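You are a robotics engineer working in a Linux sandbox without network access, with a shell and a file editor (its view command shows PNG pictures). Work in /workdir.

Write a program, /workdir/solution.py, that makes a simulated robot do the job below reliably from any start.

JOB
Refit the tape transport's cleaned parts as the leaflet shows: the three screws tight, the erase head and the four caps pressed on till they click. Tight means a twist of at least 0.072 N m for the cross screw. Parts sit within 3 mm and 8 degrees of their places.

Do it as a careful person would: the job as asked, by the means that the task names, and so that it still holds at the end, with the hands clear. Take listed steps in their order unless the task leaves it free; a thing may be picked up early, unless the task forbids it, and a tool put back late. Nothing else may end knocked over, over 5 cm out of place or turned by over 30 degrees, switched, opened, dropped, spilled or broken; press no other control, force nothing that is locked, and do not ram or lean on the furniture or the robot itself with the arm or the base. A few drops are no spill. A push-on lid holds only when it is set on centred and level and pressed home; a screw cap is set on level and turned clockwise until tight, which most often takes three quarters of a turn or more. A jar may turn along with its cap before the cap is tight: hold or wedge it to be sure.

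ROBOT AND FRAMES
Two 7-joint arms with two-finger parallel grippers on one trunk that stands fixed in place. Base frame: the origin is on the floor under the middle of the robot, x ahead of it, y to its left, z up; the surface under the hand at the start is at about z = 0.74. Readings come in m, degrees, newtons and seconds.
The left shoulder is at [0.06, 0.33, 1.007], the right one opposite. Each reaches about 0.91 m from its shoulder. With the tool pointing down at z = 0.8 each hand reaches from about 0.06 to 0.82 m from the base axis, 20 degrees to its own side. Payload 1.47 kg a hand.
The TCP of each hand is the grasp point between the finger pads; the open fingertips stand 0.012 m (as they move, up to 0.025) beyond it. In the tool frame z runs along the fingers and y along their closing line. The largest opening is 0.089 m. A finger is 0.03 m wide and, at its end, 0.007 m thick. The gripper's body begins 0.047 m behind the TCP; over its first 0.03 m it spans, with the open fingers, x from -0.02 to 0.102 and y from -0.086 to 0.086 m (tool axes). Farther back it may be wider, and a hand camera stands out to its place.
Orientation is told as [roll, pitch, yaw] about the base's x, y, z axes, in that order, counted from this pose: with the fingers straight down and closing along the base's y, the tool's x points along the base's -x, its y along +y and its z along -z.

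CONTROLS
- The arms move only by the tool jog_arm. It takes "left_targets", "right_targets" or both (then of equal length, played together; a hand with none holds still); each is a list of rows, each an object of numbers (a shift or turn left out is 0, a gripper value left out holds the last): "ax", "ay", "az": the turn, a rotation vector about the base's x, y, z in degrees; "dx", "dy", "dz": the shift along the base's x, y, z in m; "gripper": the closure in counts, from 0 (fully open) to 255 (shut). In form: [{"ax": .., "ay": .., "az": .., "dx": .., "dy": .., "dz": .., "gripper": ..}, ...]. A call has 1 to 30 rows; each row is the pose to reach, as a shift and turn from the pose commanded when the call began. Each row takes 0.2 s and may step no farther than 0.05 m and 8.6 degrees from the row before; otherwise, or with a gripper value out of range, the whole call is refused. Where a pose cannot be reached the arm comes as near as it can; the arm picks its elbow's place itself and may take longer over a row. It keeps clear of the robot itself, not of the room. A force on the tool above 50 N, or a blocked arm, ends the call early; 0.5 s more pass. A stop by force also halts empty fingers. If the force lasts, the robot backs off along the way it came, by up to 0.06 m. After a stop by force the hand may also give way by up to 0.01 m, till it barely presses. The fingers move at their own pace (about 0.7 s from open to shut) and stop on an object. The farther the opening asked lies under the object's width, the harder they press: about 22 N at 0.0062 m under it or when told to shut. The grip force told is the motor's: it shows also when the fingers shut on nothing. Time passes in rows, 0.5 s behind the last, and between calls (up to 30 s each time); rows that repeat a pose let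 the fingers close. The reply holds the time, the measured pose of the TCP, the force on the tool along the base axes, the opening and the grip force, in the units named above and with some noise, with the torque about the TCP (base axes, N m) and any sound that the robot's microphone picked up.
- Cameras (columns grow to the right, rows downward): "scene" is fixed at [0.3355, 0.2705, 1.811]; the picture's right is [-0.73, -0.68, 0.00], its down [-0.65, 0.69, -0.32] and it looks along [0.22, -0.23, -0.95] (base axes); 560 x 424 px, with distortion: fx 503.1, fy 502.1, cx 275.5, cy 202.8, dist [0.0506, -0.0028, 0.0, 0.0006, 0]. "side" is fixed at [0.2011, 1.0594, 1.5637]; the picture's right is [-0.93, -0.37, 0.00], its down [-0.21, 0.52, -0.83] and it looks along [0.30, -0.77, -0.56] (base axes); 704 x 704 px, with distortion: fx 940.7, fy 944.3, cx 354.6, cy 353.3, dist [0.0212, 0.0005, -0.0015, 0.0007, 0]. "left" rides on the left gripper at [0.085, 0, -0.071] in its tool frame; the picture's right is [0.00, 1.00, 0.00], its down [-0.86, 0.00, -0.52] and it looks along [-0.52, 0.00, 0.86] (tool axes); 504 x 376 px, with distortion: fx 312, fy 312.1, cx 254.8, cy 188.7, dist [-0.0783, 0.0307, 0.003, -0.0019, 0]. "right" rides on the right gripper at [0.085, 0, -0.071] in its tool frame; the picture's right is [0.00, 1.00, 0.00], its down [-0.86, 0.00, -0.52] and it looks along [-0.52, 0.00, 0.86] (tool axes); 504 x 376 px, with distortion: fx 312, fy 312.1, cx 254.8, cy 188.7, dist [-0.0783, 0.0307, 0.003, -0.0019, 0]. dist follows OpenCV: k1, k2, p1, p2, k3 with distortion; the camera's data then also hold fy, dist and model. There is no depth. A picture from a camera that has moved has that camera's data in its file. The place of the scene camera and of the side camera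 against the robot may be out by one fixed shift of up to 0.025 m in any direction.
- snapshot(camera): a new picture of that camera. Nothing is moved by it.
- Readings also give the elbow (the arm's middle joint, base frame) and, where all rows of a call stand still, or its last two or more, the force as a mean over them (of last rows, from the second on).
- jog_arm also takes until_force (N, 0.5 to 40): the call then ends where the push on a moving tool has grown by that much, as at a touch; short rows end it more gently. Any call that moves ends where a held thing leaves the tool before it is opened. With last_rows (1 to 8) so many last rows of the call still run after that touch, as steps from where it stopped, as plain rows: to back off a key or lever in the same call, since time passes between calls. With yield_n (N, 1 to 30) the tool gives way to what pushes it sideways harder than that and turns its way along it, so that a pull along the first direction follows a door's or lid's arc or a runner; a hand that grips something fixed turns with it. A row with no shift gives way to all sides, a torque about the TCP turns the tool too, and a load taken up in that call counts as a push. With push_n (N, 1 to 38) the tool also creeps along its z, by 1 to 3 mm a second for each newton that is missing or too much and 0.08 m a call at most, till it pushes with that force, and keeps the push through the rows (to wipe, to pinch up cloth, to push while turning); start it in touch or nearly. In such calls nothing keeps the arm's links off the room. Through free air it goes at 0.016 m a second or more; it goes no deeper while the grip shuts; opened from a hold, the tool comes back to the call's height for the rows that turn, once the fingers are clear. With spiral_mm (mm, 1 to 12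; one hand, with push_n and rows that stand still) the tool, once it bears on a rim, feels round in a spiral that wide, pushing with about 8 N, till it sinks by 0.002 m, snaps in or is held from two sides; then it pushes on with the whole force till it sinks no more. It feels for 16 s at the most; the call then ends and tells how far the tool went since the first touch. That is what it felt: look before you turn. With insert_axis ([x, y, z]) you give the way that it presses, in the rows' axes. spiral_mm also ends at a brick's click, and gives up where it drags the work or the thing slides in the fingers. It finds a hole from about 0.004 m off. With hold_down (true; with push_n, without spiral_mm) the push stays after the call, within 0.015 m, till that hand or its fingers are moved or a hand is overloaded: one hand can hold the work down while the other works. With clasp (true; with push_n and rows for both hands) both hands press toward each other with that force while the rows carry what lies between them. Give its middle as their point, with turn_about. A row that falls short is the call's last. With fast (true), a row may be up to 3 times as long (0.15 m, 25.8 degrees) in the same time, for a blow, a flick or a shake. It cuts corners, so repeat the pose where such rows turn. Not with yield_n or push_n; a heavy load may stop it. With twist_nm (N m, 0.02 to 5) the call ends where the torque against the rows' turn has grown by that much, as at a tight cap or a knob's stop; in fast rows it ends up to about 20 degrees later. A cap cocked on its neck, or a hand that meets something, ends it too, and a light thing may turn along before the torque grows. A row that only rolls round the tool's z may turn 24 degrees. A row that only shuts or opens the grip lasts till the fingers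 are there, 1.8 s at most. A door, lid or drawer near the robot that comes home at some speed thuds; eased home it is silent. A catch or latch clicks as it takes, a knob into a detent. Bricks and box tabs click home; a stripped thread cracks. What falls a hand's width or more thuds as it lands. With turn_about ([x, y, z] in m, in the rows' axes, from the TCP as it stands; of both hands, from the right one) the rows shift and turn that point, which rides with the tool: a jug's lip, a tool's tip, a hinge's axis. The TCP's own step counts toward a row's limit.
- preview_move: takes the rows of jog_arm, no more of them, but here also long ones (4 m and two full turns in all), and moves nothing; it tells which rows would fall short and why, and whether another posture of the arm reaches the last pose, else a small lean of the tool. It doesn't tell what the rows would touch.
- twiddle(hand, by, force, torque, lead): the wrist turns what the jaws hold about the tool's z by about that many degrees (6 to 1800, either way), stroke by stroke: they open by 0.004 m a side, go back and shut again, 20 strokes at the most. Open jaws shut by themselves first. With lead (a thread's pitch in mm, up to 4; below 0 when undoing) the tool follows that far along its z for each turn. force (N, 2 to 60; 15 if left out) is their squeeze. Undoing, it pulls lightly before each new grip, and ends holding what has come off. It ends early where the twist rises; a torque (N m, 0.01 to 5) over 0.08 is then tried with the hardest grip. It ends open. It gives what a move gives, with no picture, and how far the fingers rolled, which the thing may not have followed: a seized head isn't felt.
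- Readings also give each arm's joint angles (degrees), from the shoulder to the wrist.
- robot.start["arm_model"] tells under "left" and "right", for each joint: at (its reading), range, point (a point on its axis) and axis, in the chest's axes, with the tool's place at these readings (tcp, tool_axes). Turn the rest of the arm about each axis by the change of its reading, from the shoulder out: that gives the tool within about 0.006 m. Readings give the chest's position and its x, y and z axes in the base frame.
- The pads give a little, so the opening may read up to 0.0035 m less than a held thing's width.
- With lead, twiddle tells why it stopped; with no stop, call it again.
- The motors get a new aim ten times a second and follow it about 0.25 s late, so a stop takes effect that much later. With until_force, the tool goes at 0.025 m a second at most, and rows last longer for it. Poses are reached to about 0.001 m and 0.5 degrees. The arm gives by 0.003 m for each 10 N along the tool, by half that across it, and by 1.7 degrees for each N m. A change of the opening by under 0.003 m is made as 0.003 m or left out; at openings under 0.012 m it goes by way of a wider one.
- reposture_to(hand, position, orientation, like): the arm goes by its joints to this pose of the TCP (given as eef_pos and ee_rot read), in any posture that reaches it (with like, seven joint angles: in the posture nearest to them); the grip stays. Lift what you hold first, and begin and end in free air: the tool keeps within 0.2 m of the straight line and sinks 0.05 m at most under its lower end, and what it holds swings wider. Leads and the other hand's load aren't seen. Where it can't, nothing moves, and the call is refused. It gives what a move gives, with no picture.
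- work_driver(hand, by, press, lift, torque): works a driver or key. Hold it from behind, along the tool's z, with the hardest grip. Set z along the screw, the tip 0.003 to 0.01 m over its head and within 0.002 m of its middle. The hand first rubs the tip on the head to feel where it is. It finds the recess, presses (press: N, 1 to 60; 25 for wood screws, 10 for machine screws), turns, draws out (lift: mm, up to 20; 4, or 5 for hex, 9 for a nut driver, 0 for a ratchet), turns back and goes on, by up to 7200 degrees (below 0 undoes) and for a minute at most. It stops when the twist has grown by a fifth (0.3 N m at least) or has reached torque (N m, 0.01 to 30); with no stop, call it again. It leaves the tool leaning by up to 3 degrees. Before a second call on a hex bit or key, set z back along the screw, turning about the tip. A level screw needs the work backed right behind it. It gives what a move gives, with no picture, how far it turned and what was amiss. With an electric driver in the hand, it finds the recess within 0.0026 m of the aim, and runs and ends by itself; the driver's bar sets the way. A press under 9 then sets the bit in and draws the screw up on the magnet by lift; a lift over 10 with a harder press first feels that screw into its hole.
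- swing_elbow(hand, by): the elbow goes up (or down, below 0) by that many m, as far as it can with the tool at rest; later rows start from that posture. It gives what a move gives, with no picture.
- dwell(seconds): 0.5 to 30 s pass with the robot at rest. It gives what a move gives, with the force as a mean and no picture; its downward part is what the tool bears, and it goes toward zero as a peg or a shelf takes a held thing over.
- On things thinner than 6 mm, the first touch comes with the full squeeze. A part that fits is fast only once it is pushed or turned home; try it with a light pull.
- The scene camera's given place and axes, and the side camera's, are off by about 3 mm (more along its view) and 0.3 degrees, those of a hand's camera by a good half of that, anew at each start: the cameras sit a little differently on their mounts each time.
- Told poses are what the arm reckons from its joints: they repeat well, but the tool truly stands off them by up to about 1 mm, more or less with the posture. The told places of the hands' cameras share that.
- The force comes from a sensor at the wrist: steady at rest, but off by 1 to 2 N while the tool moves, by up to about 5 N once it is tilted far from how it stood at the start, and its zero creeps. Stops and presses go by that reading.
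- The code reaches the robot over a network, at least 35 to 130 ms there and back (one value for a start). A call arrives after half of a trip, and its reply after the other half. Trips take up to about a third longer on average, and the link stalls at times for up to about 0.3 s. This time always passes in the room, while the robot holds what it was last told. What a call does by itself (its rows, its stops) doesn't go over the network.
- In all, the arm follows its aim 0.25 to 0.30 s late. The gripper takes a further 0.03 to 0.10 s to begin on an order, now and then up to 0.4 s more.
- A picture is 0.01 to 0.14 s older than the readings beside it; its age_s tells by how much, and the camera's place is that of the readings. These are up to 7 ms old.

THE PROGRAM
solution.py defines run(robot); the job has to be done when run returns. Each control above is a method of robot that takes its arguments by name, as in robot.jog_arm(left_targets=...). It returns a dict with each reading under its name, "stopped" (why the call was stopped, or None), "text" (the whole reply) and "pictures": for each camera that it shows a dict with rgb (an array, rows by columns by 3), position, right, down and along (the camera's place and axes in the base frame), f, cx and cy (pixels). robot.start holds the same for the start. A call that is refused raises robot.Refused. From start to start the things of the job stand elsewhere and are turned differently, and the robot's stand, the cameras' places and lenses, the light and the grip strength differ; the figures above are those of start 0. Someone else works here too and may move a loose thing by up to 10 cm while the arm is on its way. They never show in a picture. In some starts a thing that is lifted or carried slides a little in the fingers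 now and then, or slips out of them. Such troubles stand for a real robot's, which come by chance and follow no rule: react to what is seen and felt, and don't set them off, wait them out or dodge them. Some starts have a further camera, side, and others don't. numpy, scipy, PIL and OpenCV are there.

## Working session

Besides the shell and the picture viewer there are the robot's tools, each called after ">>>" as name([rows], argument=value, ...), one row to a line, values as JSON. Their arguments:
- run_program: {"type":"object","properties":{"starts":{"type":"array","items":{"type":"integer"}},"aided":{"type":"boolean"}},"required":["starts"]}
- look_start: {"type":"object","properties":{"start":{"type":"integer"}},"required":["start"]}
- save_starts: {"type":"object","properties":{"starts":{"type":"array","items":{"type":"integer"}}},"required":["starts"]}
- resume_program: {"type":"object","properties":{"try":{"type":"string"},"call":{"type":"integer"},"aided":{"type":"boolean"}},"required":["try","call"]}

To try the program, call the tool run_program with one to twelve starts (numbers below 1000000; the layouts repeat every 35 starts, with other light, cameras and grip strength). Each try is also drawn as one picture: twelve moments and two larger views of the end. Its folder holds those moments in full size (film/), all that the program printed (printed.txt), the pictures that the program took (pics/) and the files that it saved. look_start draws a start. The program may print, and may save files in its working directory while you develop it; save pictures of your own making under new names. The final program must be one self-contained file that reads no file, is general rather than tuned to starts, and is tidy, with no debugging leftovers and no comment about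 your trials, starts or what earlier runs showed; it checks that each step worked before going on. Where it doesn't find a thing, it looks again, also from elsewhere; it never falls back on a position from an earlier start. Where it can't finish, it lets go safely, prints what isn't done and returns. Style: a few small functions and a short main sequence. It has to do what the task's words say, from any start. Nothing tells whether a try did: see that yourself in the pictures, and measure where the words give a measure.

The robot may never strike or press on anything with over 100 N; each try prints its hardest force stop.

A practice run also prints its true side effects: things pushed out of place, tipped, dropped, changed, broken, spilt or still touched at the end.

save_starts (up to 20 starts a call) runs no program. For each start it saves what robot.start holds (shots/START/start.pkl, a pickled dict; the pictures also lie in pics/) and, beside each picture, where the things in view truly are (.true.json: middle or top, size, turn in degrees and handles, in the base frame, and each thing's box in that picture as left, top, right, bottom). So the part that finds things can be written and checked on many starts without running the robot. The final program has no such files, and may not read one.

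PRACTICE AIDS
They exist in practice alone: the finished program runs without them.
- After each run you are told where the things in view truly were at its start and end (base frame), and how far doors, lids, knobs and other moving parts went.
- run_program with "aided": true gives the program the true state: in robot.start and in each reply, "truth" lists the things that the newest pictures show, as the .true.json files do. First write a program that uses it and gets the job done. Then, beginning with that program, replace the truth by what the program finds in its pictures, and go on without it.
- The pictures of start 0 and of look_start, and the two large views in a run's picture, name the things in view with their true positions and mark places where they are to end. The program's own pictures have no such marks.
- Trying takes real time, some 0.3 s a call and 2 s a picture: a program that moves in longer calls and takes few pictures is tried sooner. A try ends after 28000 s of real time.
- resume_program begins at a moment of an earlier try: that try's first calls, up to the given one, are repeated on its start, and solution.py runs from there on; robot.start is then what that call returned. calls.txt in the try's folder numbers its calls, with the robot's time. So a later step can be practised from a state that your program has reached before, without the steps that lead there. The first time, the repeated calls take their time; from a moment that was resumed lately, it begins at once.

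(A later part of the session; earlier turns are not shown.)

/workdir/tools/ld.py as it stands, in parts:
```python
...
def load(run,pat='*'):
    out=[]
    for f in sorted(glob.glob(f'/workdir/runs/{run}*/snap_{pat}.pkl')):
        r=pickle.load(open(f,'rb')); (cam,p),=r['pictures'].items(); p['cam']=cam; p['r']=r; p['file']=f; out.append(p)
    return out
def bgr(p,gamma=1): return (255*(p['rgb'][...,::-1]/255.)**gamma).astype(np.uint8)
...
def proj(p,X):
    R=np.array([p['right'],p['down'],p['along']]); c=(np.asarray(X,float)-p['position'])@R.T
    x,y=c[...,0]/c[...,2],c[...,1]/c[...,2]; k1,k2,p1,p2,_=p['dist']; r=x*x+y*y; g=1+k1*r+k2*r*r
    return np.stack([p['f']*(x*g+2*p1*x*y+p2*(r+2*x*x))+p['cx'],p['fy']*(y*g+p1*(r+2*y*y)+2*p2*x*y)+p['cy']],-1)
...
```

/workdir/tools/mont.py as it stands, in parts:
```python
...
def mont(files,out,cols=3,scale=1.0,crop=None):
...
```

>>> run_program(starts=[5,6,7,8,13,16,19,20])

```text
start 5: the program ran to its end; ended at 59 s after 48 calls; force stops 0; side effects: none; picture: runs/006_start5/film.png
truly, at the start (base frame, m): tape transport chassis middle [0.631, -0.026, 0.781], turned 180.0 degrees; thrust washer middle [0.613, 0.23, 0.756], turned -90.0 degrees; supply reel table middle [0.733, 0.223, 0.759], turned -152.0 degrees; thrust washer middle [0.613, 0.29, 0.756], turned -90.0 degrees; take-up reel table middle [0.719, 0.34, 0.759], turned 41.0 degrees; idler wheel middle [0.623, 0.336, 0.754], turned -126.0 degrees; pinch roller middle [0.606, 0.518, 0.75], turned -41.0 degrees; guide roller middle [0.496, 0.183, 0.759], turned -44.0 degrees; guide roller middle [0.485, 0.259, 0.759], turned -57.0 degrees; guide roller middle [0.467, -0.006, 0.747], turned -86.0 degrees; head drum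 middle [0.626, 0.424, 0.754], turned 24.0 degrees; audio head middle [0.65, -0.217, 0.764], turned 63.0 degrees; retaining cap middle [0.75, -0.289, 0.753], turned -139.0 degrees; retaining cap middle [0.597, -0.4, 0.745], turned 47.0 degrees; retaining cap middle [0.577, -0.262, 0.753], turned 167.0 degrees; retaining cap middle [0.67, -0.153, 0.753], turned 32.0 degrees
truly, at the end (base frame, m): tape transport chassis middle [0.631, -0.026, 0.781], turned 180.0 degrees; thrust washer middle [0.613, 0.23, 0.756], turned -90.0 degrees; supply reel table middle [0.733, 0.223, 0.759], turned -152.0 degrees; thrust washer middle [0.613, 0.29, 0.756], turned -90.0 degrees; take-up reel table middle [0.719, 0.34, 0.759], turned 41.0 degrees; idler wheel middle [0.623, 0.336, 0.754], turned -126.0 degrees; pinch roller middle [0.606, 0.518, 0.75], turned -41.0 degrees; guide roller middle [0.496, 0.183, 0.759], turned -44.0 degrees; guide roller middle [0.485, 0.259, 0.759], turned -57.0 degrees; guide roller middle [0.467, -0.006, 0.747], turned -86.0 degrees; head drum middle [0.626, 0.424, 0.754], turned 24.0 degrees; audio head middle [0.65, -0.217, 0.764], turned 63.0 degrees; retaining cap middle [0.75, -0.289, 0.753], turned -139.0 degrees; retaining cap middle [0.597, -0.4, 0.745], turned 47.0 degrees; retaining cap middle [0.577, -0.262, 0.753], turned 167.0 degrees; retaining cap middle [0.67, -0.153, 0.753], turned 32.0 degrees

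start 6: the program ran to its end; ended at 63 s after 48 calls; force stops 0; side effects: none; picture: runs/006_start6/film.png
truly, at the start (base frame, m): tape transport chassis middle [0.556, -0.13, 0.781], turned -164.0 degrees; thrust washer middle [0.613, 0.03, 0.756], turned -90.0 degrees; supply reel table middle [0.74, 0.099, 0.759], turned 93.0 degrees; thrust washer middle [0.613, 0.09, 0.756], turned -90.0 degrees; take-up reel table middle [0.722, 0.284, 0.756], turned -145.0 degrees; idler wheel middle [0.707, 0.166, 0.754], turned -116.0 degrees; pinch roller middle [0.649, 0.129, 0.758], turned -154.0 degrees; guide roller middle [0.492, 0.05, 0.759], turned 173.0 degrees; guide roller middle [0.468, 0.09, 0.751], turned -99.0 degrees; guide roller middle [0.465, 0.015, 0.751], turned -133.0 degrees; head drum middle [0.618, 0.326, 0.746], turned 130.0 degrees; audio head middle [0.694, -0.386, 0.764], turned 29.0 degrees; retaining cap middle [0.737, -0.227, 0.753], turned -110.0 degrees; retaining cap middle [0.778, -0.586, 0.745], turned 168.0 degrees; retaining cap middle [0.704, -0.343, 0.753], turned -112.0 degrees; retaining cap middle [0.776, -0.348, 0.745], turned -90.0 degrees
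truly, at the end (base frame, m): tape transport chassis middle [0.556, -0.13, 0.781], turned -164.0 degrees; thrust washer middle [0.613, 0.03, 0.756], turned -90.0 degrees; supply reel table middle [0.74, 0.099, 0.759], turned 93.0 degrees; thrust washer middle [0.613, 0.09, 0.756], turned -90.0 degrees; take-up reel table middle [0.722, 0.284, 0.756], turned -145.0 degrees; idler wheel middle [0.707, 0.166, 0.754], turned -116.0 degrees; pinch roller middle [0.649, 0.129, 0.758], turned -154.0 degrees; guide roller middle [0.492, 0.05, 0.759], turned 173.0 degrees; guide roller middle [0.468, 0.09, 0.751], turned -99.0 degrees; guide roller middle [0.465, 0.015, 0.751], turned -133.0 degrees; head drum middle [0.618, 0.326, 0.746], turned 130.0 degrees; audio head middle [0.694, -0.386, 0.764], turned 29.0 degrees; retaining cap middle [0.737, -0.227, 0.753], turned -110.0 degrees; retaining cap middle [0.778, -0.586, 0.745], turned 168.0 degrees; retaining cap middle [0.704, -0.343, 0.753], turned -112.0 degrees; retaining cap middle [0.776, -0.348, 0.745], turned -90.0 degrees

start 7: the program ran to its end; ended at 66 s after 48 calls; force stops 0; side effects: none; picture: runs/006_start7/film.png
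truly, at the start (base frame, m): tape transport chassis middle [0.663, -0.16, 0.781], turned -90.0 degrees; thrust washer middle [0.613, 0.03, 0.756], turned -90.0 degrees; supply reel table middle [0.703, 0.03, 0.759], turned -90.0 degrees; thrust washer middle [0.613, 0.09, 0.756], turned -90.0 degrees; take-up reel table middle [0.684, 0.098, 0.759], turned 87.0 degrees; idler wheel middle [0.703, 0.287, 0.746], turned 171.0 degrees; pinch roller middle [0.57, -0.009, 0.758], turned 64.0 degrees; guide roller middle [0.5, -0.142, 0.759], turned -14.0 degrees; guide roller middle [0.471, 0.052, 0.747], turned -103.0 degrees; guide roller middle [0.485, -0.019, 0.759], turned 33.0 degrees; head drum middle [0.585, 0.259, 0.754], turned 136.0 degrees; audio head middle [0.673, -0.34, 0.764], turned 33.0 degrees; retaining cap middle [0.59, -0.534, 0.753], turned -14.0 degrees; retaining cap middle [0.707, -0.397, 0.753], turned -159.0 degrees; retaining cap middle [0.575, -0.319, 0.753], turned -9.0 degrees; retaining cap middle [0.697, -0.603, 0.747], turned -1.0 degrees
truly, at the end (base frame, m): tape transport chassis middle [0.663, -0.16, 0.781], turned -90.0 degrees; thrust washer middle [0.613, 0.03, 0.756], turned -90.0 degrees; supply reel table middle [0.703, 0.03, 0.759], turned -90.0 degrees; thrust washer middle [0.613, 0.09, 0.756], turned -90.0 degrees; take-up reel table middle [0.684, 0.098, 0.759], turned 87.0 degrees; idler wheel middle [0.703, 0.287, 0.746], turned 171.0 degrees; pinch roller middle [0.57, -0.009, 0.758], turned 64.0 degrees; guide roller middle [0.5, -0.142, 0.759], turned -14.0 degrees; guide roller middle [0.471, 0.052, 0.747], turned -103.0 degrees; guide roller middle [0.485, -0.019, 0.759], turned 33.0 degrees; head drum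 middle [0.585, 0.259, 0.754], turned 136.0 degrees; audio head middle [0.673, -0.34, 0.764], turned 33.0 degrees; retaining cap middle [0.59, -0.534, 0.753], turned -14.0 degrees; retaining cap middle [0.707, -0.397, 0.753], turned -159.0 degrees; retaining cap middle [0.575, -0.319, 0.753], turned -9.0 degrees; retaining cap middle [0.697, -0.603, 0.747], turned -1.0 degrees

start 8: the program ran to its end; ended at 69 s after 48 calls; force stops 0; side effects: none; picture: runs/006_start8/film.png
truly, at the start (base frame, m): tape transport chassis middle [0.672, -0.068, 0.781], turned 89.0 degrees; thrust washer middle [0.613, 0.13, 0.756], turned -90.0 degrees; supply reel table middle [0.648, 0.288, 0.759], turned -12.0 degrees; thrust washer middle [0.613, 0.19, 0.756], turned -90.0 degrees; take-up reel table middle [0.717, 0.417, 0.751], turned -40.0 degrees; idler wheel middle [0.715, 0.335, 0.754], turned 81.0 degrees; pinch roller middle [0.622, 0.39, 0.75], turned -48.0 degrees; guide roller middle [0.52, 0.004, 0.759], turned 134.0 degrees; guide roller middle [0.465, 0.317, 0.751], turned -133.0 degrees; guide roller middle [0.464, -0.106, 0.751], turned -79.0 degrees; head drum middle [0.557, 0.33, 0.754], turned -78.0 degrees; audio head middle [0.746, -0.285, 0.764], turned -11.0 degrees; retaining cap middle [0.628, -0.508, 0.745], turned -66.0 degrees; retaining cap middle [0.603, -0.313, 0.753], turned -2.0 degrees; retaining cap middle [0.576, -0.474, 0.753], turned -107.0 degrees; retaining cap middle [0.688, -0.253, 0.753], turned -158.0 degrees
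truly, at the end (base frame, m): tape transport chassis middle [0.672, -0.068, 0.781], turned 89.0 degrees; thrust washer middle [0.613, 0.13, 0.756], turned -90.0 degrees; supply reel table middle [0.648, 0.288, 0.759], turned -12.0 degrees; thrust washer middle [0.613, 0.19, 0.756], turned -90.0 degrees; take-up reel table middle [0.717, 0.417, 0.751], turned -40.0 degrees; idler wheel middle [0.715, 0.335, 0.754], turned 81.0 degrees; pinch roller middle [0.622, 0.39, 0.75], turned -48.0 degrees; guide roller middle [0.52, 0.004, 0.759], turned 134.0 degrees; guide roller middle [0.465, 0.317, 0.751], turned -133.0 degrees; guide roller middle [0.464, -0.106, 0.751], turned -79.0 degrees; head drum middle [0.557, 0.33, 0.754], turned -78.0 degrees; audio head middle [0.746, -0.285, 0.764], turned -11.0 degrees; retaining cap middle [0.628, -0.508, 0.745], turned -66.0 degrees; retaining cap middle [0.603, -0.313, 0.753], turned -2.0 degrees; retaining cap middle [0.576, -0.474, 0.753], turned -107.0 degrees; retaining cap middle [0.688, -0.253, 0.753], turned -158.0 degrees

start 13: the program ran to its end; ended at 61 s after 48 calls; force stops 0; side effects: none; picture: runs/006_start13/film.png
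truly, at the start (base frame, m): tape transport chassis middle [0.583, -0.157, 0.781], turned 171.0 degrees; thrust washer middle [0.613, 0.08, 0.756], turned -90.0 degrees; supply reel table middle [0.666, 0.064, 0.759], turned 180.0 degrees; thrust washer middle [0.613, 0.14, 0.756], turned -90.0 degrees; take-up reel table middle [0.608, 0.211, 0.759], turned -55.0 degrees; idler wheel middle [0.562, 0.316, 0.754], turned -33.0 degrees; pinch roller middle [0.752, 0.271, 0.758], turned 80.0 degrees; guide roller middle [0.464, 0.025, 0.751], turned -131.0 degrees; guide roller middle [0.466, 0.127, 0.751], turned -143.0 degrees; guide roller middle [0.514, 0.062, 0.759], turned 81.0 degrees; head drum middle [0.668, 0.335, 0.751], turned -104.0 degrees; audio head middle [0.747, -0.214, 0.764], turned -122.0 degrees; retaining cap middle [0.742, -0.341, 0.753], turned -123.0 degrees; retaining cap middle [0.673, -0.295, 0.753], turned -95.0 degrees; retaining cap middle [0.648, -0.421, 0.753], turned -128.0 degrees; retaining cap middle [0.635, -0.507, 0.753], turned -55.0 degrees
truly, at the end (base frame, m): tape transport chassis middle [0.583, -0.157, 0.781], turned 171.0 degrees; thrust washer middle [0.613, 0.08, 0.756], turned -90.0 degrees; supply reel table middle [0.666, 0.064, 0.759], turned 180.0 degrees; thrust washer middle [0.613, 0.14, 0.756], turned -90.0 degrees; take-up reel table middle [0.608, 0.211, 0.759], turned -55.0 degrees; idler wheel middle [0.562, 0.316, 0.754], turned -33.0 degrees; pinch roller middle [0.752, 0.271, 0.758], turned 80.0 degrees; guide roller middle [0.464, 0.025, 0.751], turned -131.0 degrees; guide roller middle [0.466, 0.127, 0.751], turned -143.0 degrees; guide roller middle [0.514, 0.062, 0.759], turned 81.0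 degrees; head drum middle [0.668, 0.335, 0.751], turned -104.0 degrees; audio head middle [0.747, -0.214, 0.764], turned -122.0 degrees; retaining cap middle [0.742, -0.341, 0.753], turned -123.0 degrees; retaining cap middle [0.673, -0.295, 0.753], turned -95.0 degrees; retaining cap middle [0.648, -0.421, 0.753], turned -128.0 degrees; retaining cap middle [0.635, -0.507, 0.753], turned -55.0 degrees

start 16: the program ran to its end; ended at 61 s after 48 calls; force stops 0; side effects: none; picture: runs/006_start16/film.png
truly, at the start (base frame, m): tape transport chassis middle [0.604, -0.21, 0.781], turned -2.0 degrees; thrust washer middle [0.605, 0.01, 0.756], turned -90.0 degrees; supply reel table middle [0.707, -0.051, 0.759], turned -127.0 degrees; thrust washer middle [0.604, 0.07, 0.756], turned -90.0 degrees; take-up reel table middle [0.701, 0.051, 0.759], turned 67.0 degrees; idler wheel middle [0.582, 0.131, 0.754], turned -30.0 degrees; pinch roller middle [0.625, 0.322, 0.75], turned -147.0 degrees; guide roller middle [0.404, -0.004, 0.751], turned 36.0 degrees; guide roller middle [0.445, 0.044, 0.751], turned 170.0 degrees; guide roller middle [0.495, -0.079, 0.759], turned 83.0 degrees; head drum middle [0.708, 0.303, 0.746], turned -171.0 degrees; audio head middle [0.78, -0.292, 0.756], turned 74.0 degrees; retaining cap middle [0.652, -0.426, 0.753], turned 162.0 degrees; retaining cap middle [0.735, -0.362, 0.753], turned 70.0 degrees; retaining cap middle [0.659, -0.607, 0.753], turned 25.0 degrees; retaining cap middle [0.671, -0.387, 0.753], turned 156.0 degrees
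truly, at the end (base frame, m): tape transport chassis middle [0.604, -0.21, 0.781], turned -2.0 degrees; thrust washer middle [0.605, 0.01, 0.756], turned -90.0 degrees; supply reel table middle [0.707, -0.051, 0.759], turned -127.0 degrees; thrust washer middle [0.604, 0.07, 0.756], turned -90.0 degrees; take-up reel table middle [0.701, 0.051, 0.759], turned 67.0 degrees; idler wheel middle [0.582, 0.131, 0.754], turned -30.0 degrees; pinch roller middle [0.625, 0.322, 0.75], turned -147.0 degrees; guide roller middle [0.404, -0.004, 0.751], turned 36.0 degrees; guide roller middle [0.445, 0.044, 0.751], turned 170.0 degrees; guide roller middle [0.495, -0.079, 0.759], turned 83.0 degrees; head drum middle [0.708, 0.303, 0.746], turned -171.0 degrees; audio head middle [0.78, -0.292, 0.756], turned 74.0 degrees; retaining cap middle [0.652, -0.426, 0.753], turned 162.0 degrees; retaining cap middle [0.735, -0.362, 0.753], turned 70.0 degrees; retaining cap middle [0.659, -0.607, 0.753], turned 25.0 degrees; retaining cap middle [0.671, -0.387, 0.753], turned 156.0 degrees

start 19: the program ran to its end; ended at 65 s after 48 calls; force stops 0; side effects: none; picture: runs/006_start19/film.png
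truly, at the start (base frame, m): tape transport chassis middle [0.556, -0.076, 0.781], turned 20.0 degrees; thrust washer middle [0.613, 0.13, 0.756], turned -90.0 degrees; supply reel table middle [0.727, 0.144, 0.759], turned 56.0 degrees; thrust washer middle [0.613, 0.19, 0.756], turned -90.0 degrees; take-up reel table middle [0.719, 0.271, 0.759], turned 5.0 degrees; idler wheel middle [0.555, 0.165, 0.754], turned 115.0 degrees; pinch roller middle [0.724, 0.35, 0.758], turned -97.0 degrees; guide roller middle [0.475, 0.258, 0.751], turned -93.0 degrees; guide roller middle [0.47, 0.164, 0.751], turned -23.0 degrees; guide roller middle [0.514, 0.069, 0.759], turned 158.0 degrees; head drum middle [0.623, 0.411, 0.746], turned 0.0 degrees; audio head middle [0.693, -0.285, 0.764], turned 43.0 degrees; retaining cap middle [0.755, -0.367, 0.753], turned -48.0 degrees; retaining cap middle [0.732, -0.16, 0.753], turned -73.0 degrees; retaining cap middle [0.627, -0.472, 0.753], turned -144.0 degrees; retaining cap middle [0.639, -0.342, 0.753], turned -154.0 degrees
truly, at the end (base frame, m): tape transport chassis middle [0.556, -0.076, 0.781], turned 20.0 degrees; thrust washer middle [0.613, 0.13, 0.756], turned -90.0 degrees; supply reel table middle [0.727, 0.144, 0.759], turned 56.0 degrees; thrust washer middle [0.613, 0.19, 0.756], turned -90.0 degrees; take-up reel table middle [0.719, 0.271, 0.759], turned 5.0 degrees; idler wheel middle [0.555, 0.165, 0.754], turned 115.0 degrees; pinch roller middle [0.724, 0.35, 0.758], turned -97.0 degrees; guide roller middle [0.475, 0.258, 0.751], turned -93.0 degrees; guide roller middle [0.47, 0.164, 0.751], turned -23.0 degrees; guide roller middle [0.514, 0.069, 0.759], turned 158.0 degrees; head drum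 middle [0.623, 0.411, 0.746], turned 0.0 degrees; audio head middle [0.693, -0.285, 0.764], turned 43.0 degrees; retaining cap middle [0.755, -0.367, 0.753], turned -48.0 degrees; retaining cap middle [0.732, -0.16, 0.753], turned -73.0 degrees; retaining cap middle [0.627, -0.472, 0.753], turned -144.0 degrees; retaining cap middle [0.639, -0.342, 0.753], turned -154.0 degrees

start 20: the program ran to its end; ended at 61 s after 48 calls; force stops 1, the hardest at 50 N; side effects: none; picture: runs/006_start20/film.png
truly, at the start (base frame, m): tape transport chassis middle [0.713, 0.04, 0.781], turned -90.0 degrees; thrust washer middle [0.663, 0.23, 0.756], turned -90.0 degrees; supply reel table middle [0.728, 0.241, 0.759], turned 66.0 degrees; thrust washer middle [0.663, 0.29, 0.756], turned -90.0 degrees; take-up reel table middle [0.779, 0.426, 0.759], turned 42.0 degrees; idler wheel middle [0.782, 0.329, 0.754], turned 49.0 degrees; pinch roller middle [0.625, 0.389, 0.758], turned -78.0 degrees; guide roller middle [0.475, 0.157, 0.751], turned -169.0 degrees; guide roller middle [0.536, -0.004, 0.759], turned -93.0 degrees; guide roller middle [0.513, 0.373, 0.751], turned 175.0 degrees; head drum middle [0.611, 0.523, 0.746], turned 52.0 degrees; audio head middle [0.649, -0.287, 0.764], turned -170.0 degrees; retaining cap middle [0.719, -0.263, 0.753], turned -169.0 degrees; retaining cap middle [0.644, -0.359, 0.753], turned -139.0 degrees; retaining cap middle [0.708, -0.208, 0.753], turned 17.0 degrees; retaining cap middle [0.682, -0.243, 0.753], turned -154.0 degrees
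truly, at the end (base frame, m): tape transport chassis middle [0.713, 0.04, 0.781], turned -90.0 degrees; thrust washer middle [0.663, 0.23, 0.756], turned -90.0 degrees; supply reel table middle [0.728, 0.241, 0.759], turned 66.0 degrees; thrust washer middle [0.663, 0.29, 0.756], turned -90.0 degrees; take-up reel table middle [0.779, 0.426, 0.759], turned 42.0 degrees; idler wheel middle [0.782, 0.329, 0.754], turned 49.0 degrees; pinch roller middle [0.625, 0.389, 0.758], turned -78.0 degrees; guide roller middle [0.475, 0.157, 0.751], turned -169.0 degrees; guide roller middle [0.536, -0.004, 0.759], turned -93.0 degrees; guide roller middle [0.513, 0.373, 0.751], turned 175.0 degrees; head drum middle [0.611, 0.523, 0.746], turned 52.0 degrees; audio head middle [0.649, -0.287, 0.764], turned -170.0 degrees; retaining cap middle [0.719, -0.263, 0.753], turned -169.0 degrees; retaining cap middle [0.644, -0.359, 0.753], turned -139.0 degrees; retaining cap middle [0.708, -0.208, 0.753], turned 17.0 degrees; retaining cap middle [0.682, -0.243, 0.753], turned -154.0 degrees
```

```bash
cd /workdir; tail -n 33 runs/006_start5/log.txt | cut -c1-110; tail -qn1 runs/006*/log.txt; ls -l --time-style=full-iso runs/006*/log.txt | cut -c30-
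```

```text
right 30.0 err [-131.3 -114.9  170.6] [ 29.2 -20.4  10.2] [-75.5  19.5  64.6  91.1  17.6  70.6 -28.9] [ 2. 53.
right 31.1 err [-131.3 -114.9  170.6] [ 29.2 -20.4  10.2] [-75.5  19.5  64.6  91.1  17.6  70.6 -28.9] [ 2. 53.
right 32.1 err [-131.3 -114.9  170.6] [ 29.2 -20.4  10.2] [-75.5  19.5  64.6  91.1  17.6  70.6 -28.9] [ 2. 53.
zero rows
right 32.9 err [-131.3 -114.9  170.6] [ 29.2 -20.4  10.2] [-75.5  19.5  64.6  91.1  17.6  70.6 -28.9] [ 2. 53.
right 33.7 err [-131.3 -114.9  170.6] [ 29.2 -20.4  10.2] [-75.5  19.5  64.6  91.1  17.6  70.6 -28.9] [ 2. 53.
right 34.5 err [-131.3 -114.9  170.6] [ 29.2 -20.4  10.2] [-75.5  19.5  64.6  91.1  17.6  70.6 -28.9] [ 2. 53.
right 35.3 err [-131.3 -114.9  170.6] [ 29.2 -20.4  10.2] [-75.5  19.5  64.6  91.1  17.6  70.6 -28.9] [ 2. 53.
0.3mm
right 36.1 err [-131.6 -114.9  170.6] [ 29.2 -20.4  10.2] [-75.5  19.5  64.6  91.1  17.6  70.6 -28.9] [ 2. 53.
right 36.9 err [-131.9 -114.9  170.6] [ 29.2 -20.4  10.2] [-75.5  19.5  64.6  91.1  17.6  70.6 -28.9] [ 2. 53.
right 37.7 err [-130.9 -114.6  170.8] [ 29.2 -20.4  10.2] [-75.1  19.9  64.4  90.8  17.2  70.6 -28.6] [ 2. 53.
right 38.5 err [-131.2 -114.7  170.8] [ 29.2 -20.4  10.2] [-75.1  19.9  64.4  90.8  17.2  70.6 -28.7] [ 2. 54.
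0.3mm hold
right 39.7 err [-131.5 -114.7  170.8] [ 29.2 -20.4  10.2] [-75.1  19.9  64.4  90.8  17.2  70.6 -28.7] [ 2. 54.
right 40.9 err [-131.8 -114.7  170.8] [ 29.2 -20.4  10.2] [-75.1  19.9  64.4  90.8  17.2  70.6 -28.7] [ 2. 54.
right 42.1 err [-131.2 -114.5  170.6] [ 29.2 -20.4  10.2] [-74.8  20.1  64.3  90.6  17.   70.6 -28.5] [ 2. 54.
right 43.3 err [-131.5 -114.5  170.6] [ 29.2 -20.4  10.2] [-74.8  20.1  64.3  90.6  17.   70.6 -28.5] [ 2. 54.
10mm down until
right 44.9 err [-131.3 -115.5  170.3] [ 29.2 -20.4  10.2] [-74.9  20.2  64.1  92.1  17.2  69.2 -29.3] [ 2. 54.
right 46.5 err [-130.8 -115.2  170. ] [ 29.2 -20.4  10.2] [-75.   20.2  63.9  93.7  17.4  67.8 -30. ] [ 2. 53.
right 48.1 err [-130.9 -115.1  170.6] [ 29.2 -20.4  10.2] [-75.   20.3  63.7  95.1  17.6  66.5 -30.7] [ 2. 53.
right 49.7 err [-131.2 -115.1  169.7] [ 29.2 -20.4  10.2] [-75.   20.4  63.5  96.6  17.7  65.  -31.4] [ 2. 53.
lateral
right 50.9 err [-131.7 -115.5  170.3] [ 29.2 -20.4  10.2] [-74.1  14.9  66.4 101.9  22.5  61.  -29.6] [ 7. 56.
right 52.0 err [-131.6 -115.1  170.7] [ 29.2 -20.4  10.2] [-74.1  15.   66.4 101.9  22.5  61.  -29.6] [ 7. 56.
right 53.1 err [-131.1 -115.6  169.6] [ 29.2 -20.4  10.1] [-71.1  11.1  68.5 105.4  25.9  57.  -26.6] [12. 62.
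right 54.2 err [-131.4 -115.   170.1] [ 29.2 -20.4  10.2] [-71.2  10.9  68.6 105.4  26.1  57.1 -26.7] [12. 62.
right 55.4 err [-131.4 -115.1  169.9] [ 29.1 -20.4  10.1] [-68.    9.8  72.1 107.4  25.9  52.5 -21.1] [17. 71.
right 56.5 err [-130.9 -114.9  170.3] [ 29.2 -20.4  10.2] [-67.9  10.   72.  107.3  25.8  52.5 -21.1] [17. 71.
right 57.7 err [-131.  -115.1  169.7] [ 29.2 -20.3  10.2] [-59.6  10.8  71.2 107.6  22.9  47.8 -13.7] [21. 58.
right 58.7 err [-130.8 -114.9  170.1] [ 29.2 -20.4  10.2] [-59.6  10.9  71.2 107.5  22.9  47.8 -13.7] [21. 58.
75.61683177947998
70.13217997550964
66.92987275123596
79.10158205032349
66.1403546333313
75.61683177947998
67.93282151222229
81.05852270126343
80.20192694664001
 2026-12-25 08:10:19.248239684 +0000 runs/006_start13/log.txt
 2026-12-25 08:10:15.285318151 +0000 runs/006_start16/log.txt
 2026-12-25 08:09:53.009248978 +0000 runs/006_start19/log.txt
 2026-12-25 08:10:16.601881782 +0000 runs/006_start20/log.txt
 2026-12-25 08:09:53.318741310 +0000 runs/006_start5/log.txt
 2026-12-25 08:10:21.585823855 +0000 runs/006_start6/log.txt
 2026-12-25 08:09:58.453903004 +0000 runs/006_start7/log.txt
 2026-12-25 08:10:01.039963830 +0000 runs/006_start8/log.txt
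```

```bash
cd /workdir; for s in 5 6 7 8 13 16 19 20; do sed -n 11p runs/006_start$s/log.txt | cut -c1-400; done; tail -n 30 runs/006_start8/log.txt | cut -c1-100
```

```text
right 29.0 err [-131.2 -115.2  169.7] [ 29.2 -20.3  10.2] [-75.5  19.6  64.5  91.1  17.5  70.6 -28.9] [ 2. 53. -0. 44. -0. 83.  2.] 0.7 stopped (right hand): the arm was blocked; the commanded pose is now the measured one
right 32.5 err [-0.1  0.5 -0.3] [-0.   0.1  0.2] [ 1.6 53.2  2.2 43.6 -1.7 83.3  3. ] [ 2. 53.  0. 44. -0. 83.  2.] 0.3 None
right 34.4 err [-0.   0.2 -0.1] [0.  0.1 0. ] [ 2.2 53.3  0.7 43.4 -0.6 83.4  2.7] [ 2. 53. -0. 44. -0. 83.  2.] 0.6 None
right 37.1 err [-0.   0.  -0.6] [ 0.1  0.2 -0.2] [ 2.  53.5  1.1 43.1 -0.8 83.6  3. ] [ 2. 53. -0. 44.  0. 83.  3.] 0.3 None
right 31.5 err [ 0.1 -1.  -0.2] [ 0.3 -0.1 -0.2] [ 1.9 52.8  1.  44.4 -0.5 82.8  2.8] [ 2. 53. -0. 44. -0. 83.  2.] 0.8 None
right 32.2 err [-0.1  0.   0.1] [ 0.   0.2 -0.1] [ 2.1 53.3  0.9 43.3 -0.8 83.6  2.9] [ 2. 53. -0. 44.  0. 83.  2.] 0.2 None
right 34.3 err [-0.1  0.1 -0.4] [ 0.1 -0.1  0.1] [ 1.7 52.7  1.7 44.6 -1.3 82.7  2.9] [ 2. 53. -0. 44.  0. 83.  2.] 0.9 None
right 29.3 err [-127.4 -113.9  170.6] [ 29.4 -19.9   9.2] [-74.1  20.6  64.   90.   16.4  70.8 -26.9] [ 3. 53.  0. 44.  0. 83.  3.] 0.8 stopped (right hand): the force on the tool passed its limit at 50 N (the readings are from after the stop); the commanded pose is now the measured one
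zero rows
right 41.4 err [-0.5  0.1 -0.1] [ 0.1  0.1 -0.2] [ 2.  53.2  1.1 43.5 -0.8 83.5  3. ] [ 2. 53. -0. 4
right 42.3 err [-0.5  0.1 -0.1] [ 0.1  0.1 -0.2] [ 2.  53.2  1.1 43.5 -0.8 83.5  3. ] [ 2. 53. -0. 4
right 43.2 err [-0.5  0.1 -0.1] [ 0.1  0.1 -0.2] [ 2.  53.2  1.1 43.5 -0.8 83.5  3. ] [ 2. 53. -0. 4
right 44.1 err [-0.5  0.1 -0.1] [ 0.1  0.1 -0.2] [ 2.  53.2  1.1 43.5 -0.8 83.5  3. ] [ 2. 53. -0. 4
0.3mm
right 45.1 err [-0.8  0.1 -0.1] [ 0.1  0.1 -0.2] [ 2.  53.2  1.1 43.5 -0.8 83.5  3. ] [ 2. 53.  0. 4
right 46.0 err [ 0.2 -0.5  0. ] [ 0.1  0.2 -0.2] [ 1.9 53.9  1.1 42.4 -0.8 83.9  2.9] [ 2. 53.  0. 4
right 46.9 err [-0.1 -0.3  0.5] [ 0.1  0.1 -0.2] [ 2.  53.8  1.1 42.4 -0.8 83.9  2.9] [ 2. 53.  0. 4
right 47.8 err [-0.4 -0.4  0.4] [ 0.1  0.1 -0.2] [ 2.  53.8  1.1 42.4 -0.8 83.9  2.9] [ 2. 54.  0. 4
0.3mm hold
right 49.1 err [ 0.2 -0.4  0.2] [ 0.1  0.1 -0.2] [ 2.  54.4  1.1 41.4 -0.8 84.4  2.9] [ 2. 54.  0. 4
right 50.4 err [-0.1 -0.4  0.2] [ 0.1  0.1 -0.2] [ 2.  54.4  1.1 41.4 -0.8 84.4  2.9] [ 2. 54.  0. 4
right 51.7 err [-0.4 -0.4  0.2] [ 0.1  0.1 -0.2] [ 2.  54.4  1.1 41.4 -0.8 84.4  2.9] [ 2. 54.  0. 4
right 52.9 err [ 0.2 -0.1  0. ] [ 0.1  0.1 -0.2] [ 2.  54.9  1.1 40.5 -0.8 84.7  2.9] [ 2. 54.  0. 4
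10mm down until
right 54.6 err [0.1 0.2 0.7] [ 0.1  0.1 -0.2] [ 2.  54.2  1.1 43.2 -0.8 82.7  3. ] [ 2. 54.  0. 44. 
right 56.3 err [-0.1  0.2  0. ] [ 0.1  0.1 -0.2] [ 2.  53.7  1.1 45.9 -0.8 80.5  3. ] [ 2. 53. -0. 4
right 58.0 err [-0.1  0.2 -0.1] [ 0.1  0.2 -0.2] [ 2.  53.5  1.1 47.9 -0.8 78.8  3. ] [ 2. 53. -0. 4
right 59.7 err [-0.3  0.3  0.1] [ 0.1  0.1 -0.2] [ 2.  53.5  1.1 49.5 -0.8 77.1  3. ] [ 2. 53. -0. 5
lateral
right 61.0 err [-0.2 -0.2  0.6] [ 0.   0.1 -0.2] [ 6.8 55.7  1.4 45.6 -1.2 78.8  8. ] [ 7. 56. -0. 4
right 62.2 err [-0.5 -0.3  0.2] [ 0.1  0.1 -0.2] [ 6.7 55.7  1.4 45.7 -1.1 78.8  8. ] [ 7. 56. -0. 4
right 63.4 err [-0.1 -0.7 -0.1] [ 0.   0.1 -0.3] [11.7 62.5  1.6 33.5 -1.4 84.1 12.8] [12. 62.  0. 3
right 64.6 err [-0.4 -0.3 -0.3] [ 0.1  0.1 -0.2] [11.7 62.5  1.6 33.6 -1.3 84.1 12.8] [12. 62.  0. 3
right 65.8 err [ -1.6 -41.   -0.2] [ 0.1 -0.  -0.2] [13.5 66.3  0.9 26.5 -0.7 87.2 14.1] [17. 71.  0
right 66.9 err [ -1.8 -41.   -0.5] [ 0.1 -0.  -0.2] [13.5 66.4  0.9 26.3 -0.7 87.3 14.1] [17. 71.  0
right 68.0 err [ -3.5 -91.1  -0.3] [ 0.1 -0.2  0. ] [14.4 66.2  0.4 26.9 -0.3 86.7 14.6] [21. 58.  0
right 69.2 err [ -3.4 -91.   -0.5] [ 0.1 -0.2  0. ] [14.5 66.1  0.4 27.  -0.3 86.7 14.6] [21. 58.  0
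80.20192694664001
```

```bash
cd /workdir; ls runs/006_start20/film; python3 - <<'E'
import sys; sys.path.insert(0,'tools')
from ld import *; from mont import mont
P=load('006_start20')
mont([bgr(p,.8) for p in P]+[cv2.resize(cv2.imread('runs/006_start20/film.png')[200:400,320:640],None,fx=1.57,fy=1.57)],'v/a.png',3,1.15)
E
```

```text
00_0s.png
01_5s.png
02_11s.png
03_18s.png
04_24s.png
05_29s.png
06_35s.png
07_40s.png
08_46s.png
09_52s.png
10_57s.png
11_61s.png
```

View /workdir/v/a.png

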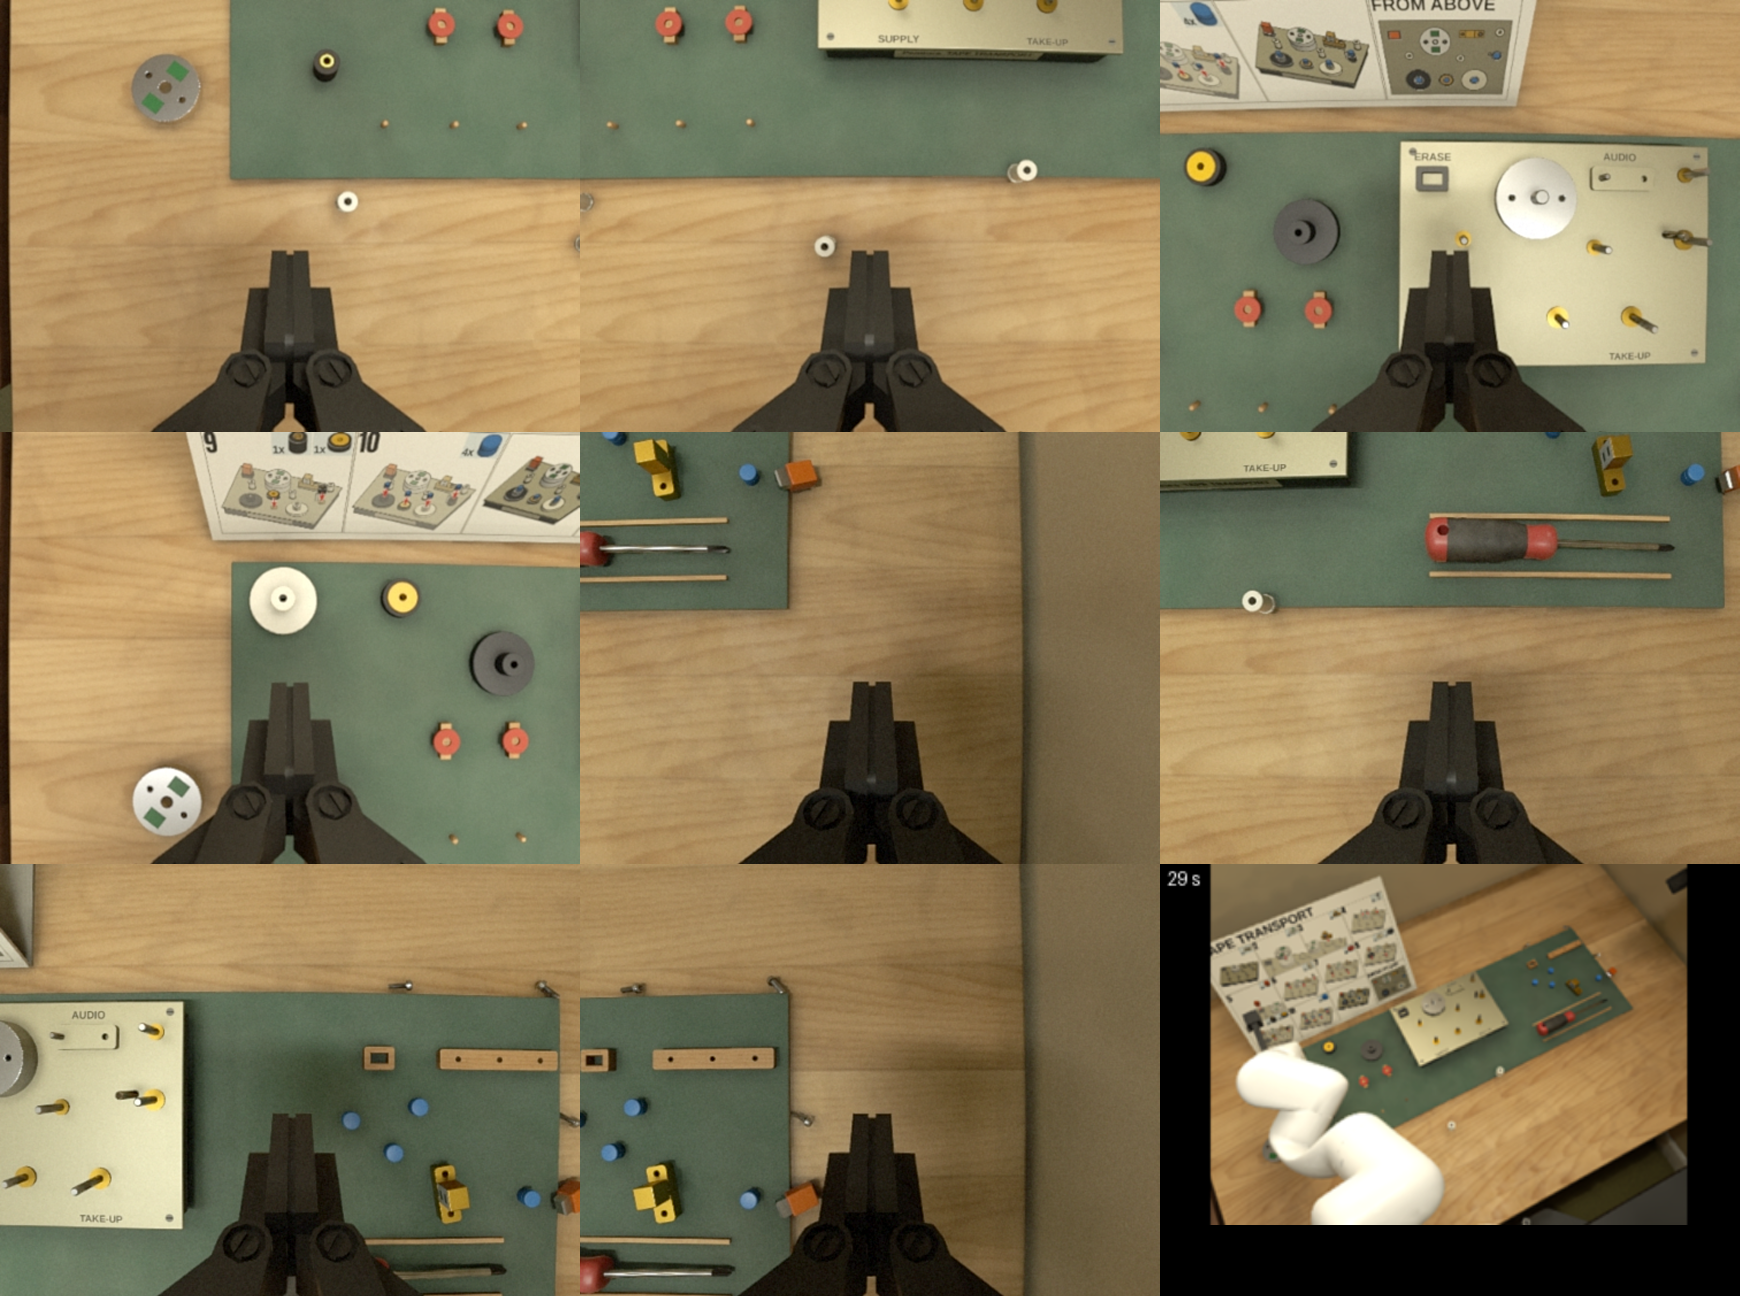

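```bash
cd /workdir
python3 - <<'E'
import sys,json; sys.path.insert(0,'tools')
from ld import *; from mont import mont
out=[]
for run,s in [('005',i) for i in range(4)]+[('006',i) for i in (5,6,7,8,13,16,19,20)]:
    P=load(f'{run}_start{s}/')if 0 else load(f'{run}_start{s}'+'/../'+f'{run}_start{s}')[:8]
    P=[p for p in P if f'start{s}/snap' in p['file']][:8]
    w=[t for t in json.load(open(f'shots/{s}/pics/000_left.true.json'))['things'] if t['name']=='thrust washer']
    wx,wy=w[0]['centre'][:2]
    o=np.array([wx+.07,wy-.5,.748]);W,H,res=.42,.3,.0008
    a,b=np.meshgrid(np.arange(-W/2,W/2,res),np.arange(H/2,-H/2,-res)); Xs=o+a[...,None]*[0,-1,0]+b[...,None]*[1,0,0]
    best=np.full(a.shape,1e9);im=np.zeros(a.shape+(3,),np.uint8)
    for p in P[4:]:
        uv=proj(p,Xs).astype(np.float32); d=np.hypot(uv[...,0]-255,uv[...,1]-150); 
        bad=(uv[...,0]<0)|(uv[...,0]>503)|(uv[...,1]<0)|(uv[...,1]>375)|((uv[...,1]>212)&(np.abs(uv[...,0]-252)<22+(uv[...,1]-212)*.65))|(np.linalg.norm(Xs-p['position'],axis=-1)>.45)
        d[bad]=2e9; m=d<best; best[m]=d[m]; im[m]=cv2.remap(bgr(p,.7),uv[...,0],uv[...,1],cv2.INTER_CUBIC)[m]
    cv2.putText(im,str(s),(3,20),0,.7,(0,255,255),2); out.append(im)
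mont(out,'v/a.png',3,1)
E
```

```text
(no output)
```

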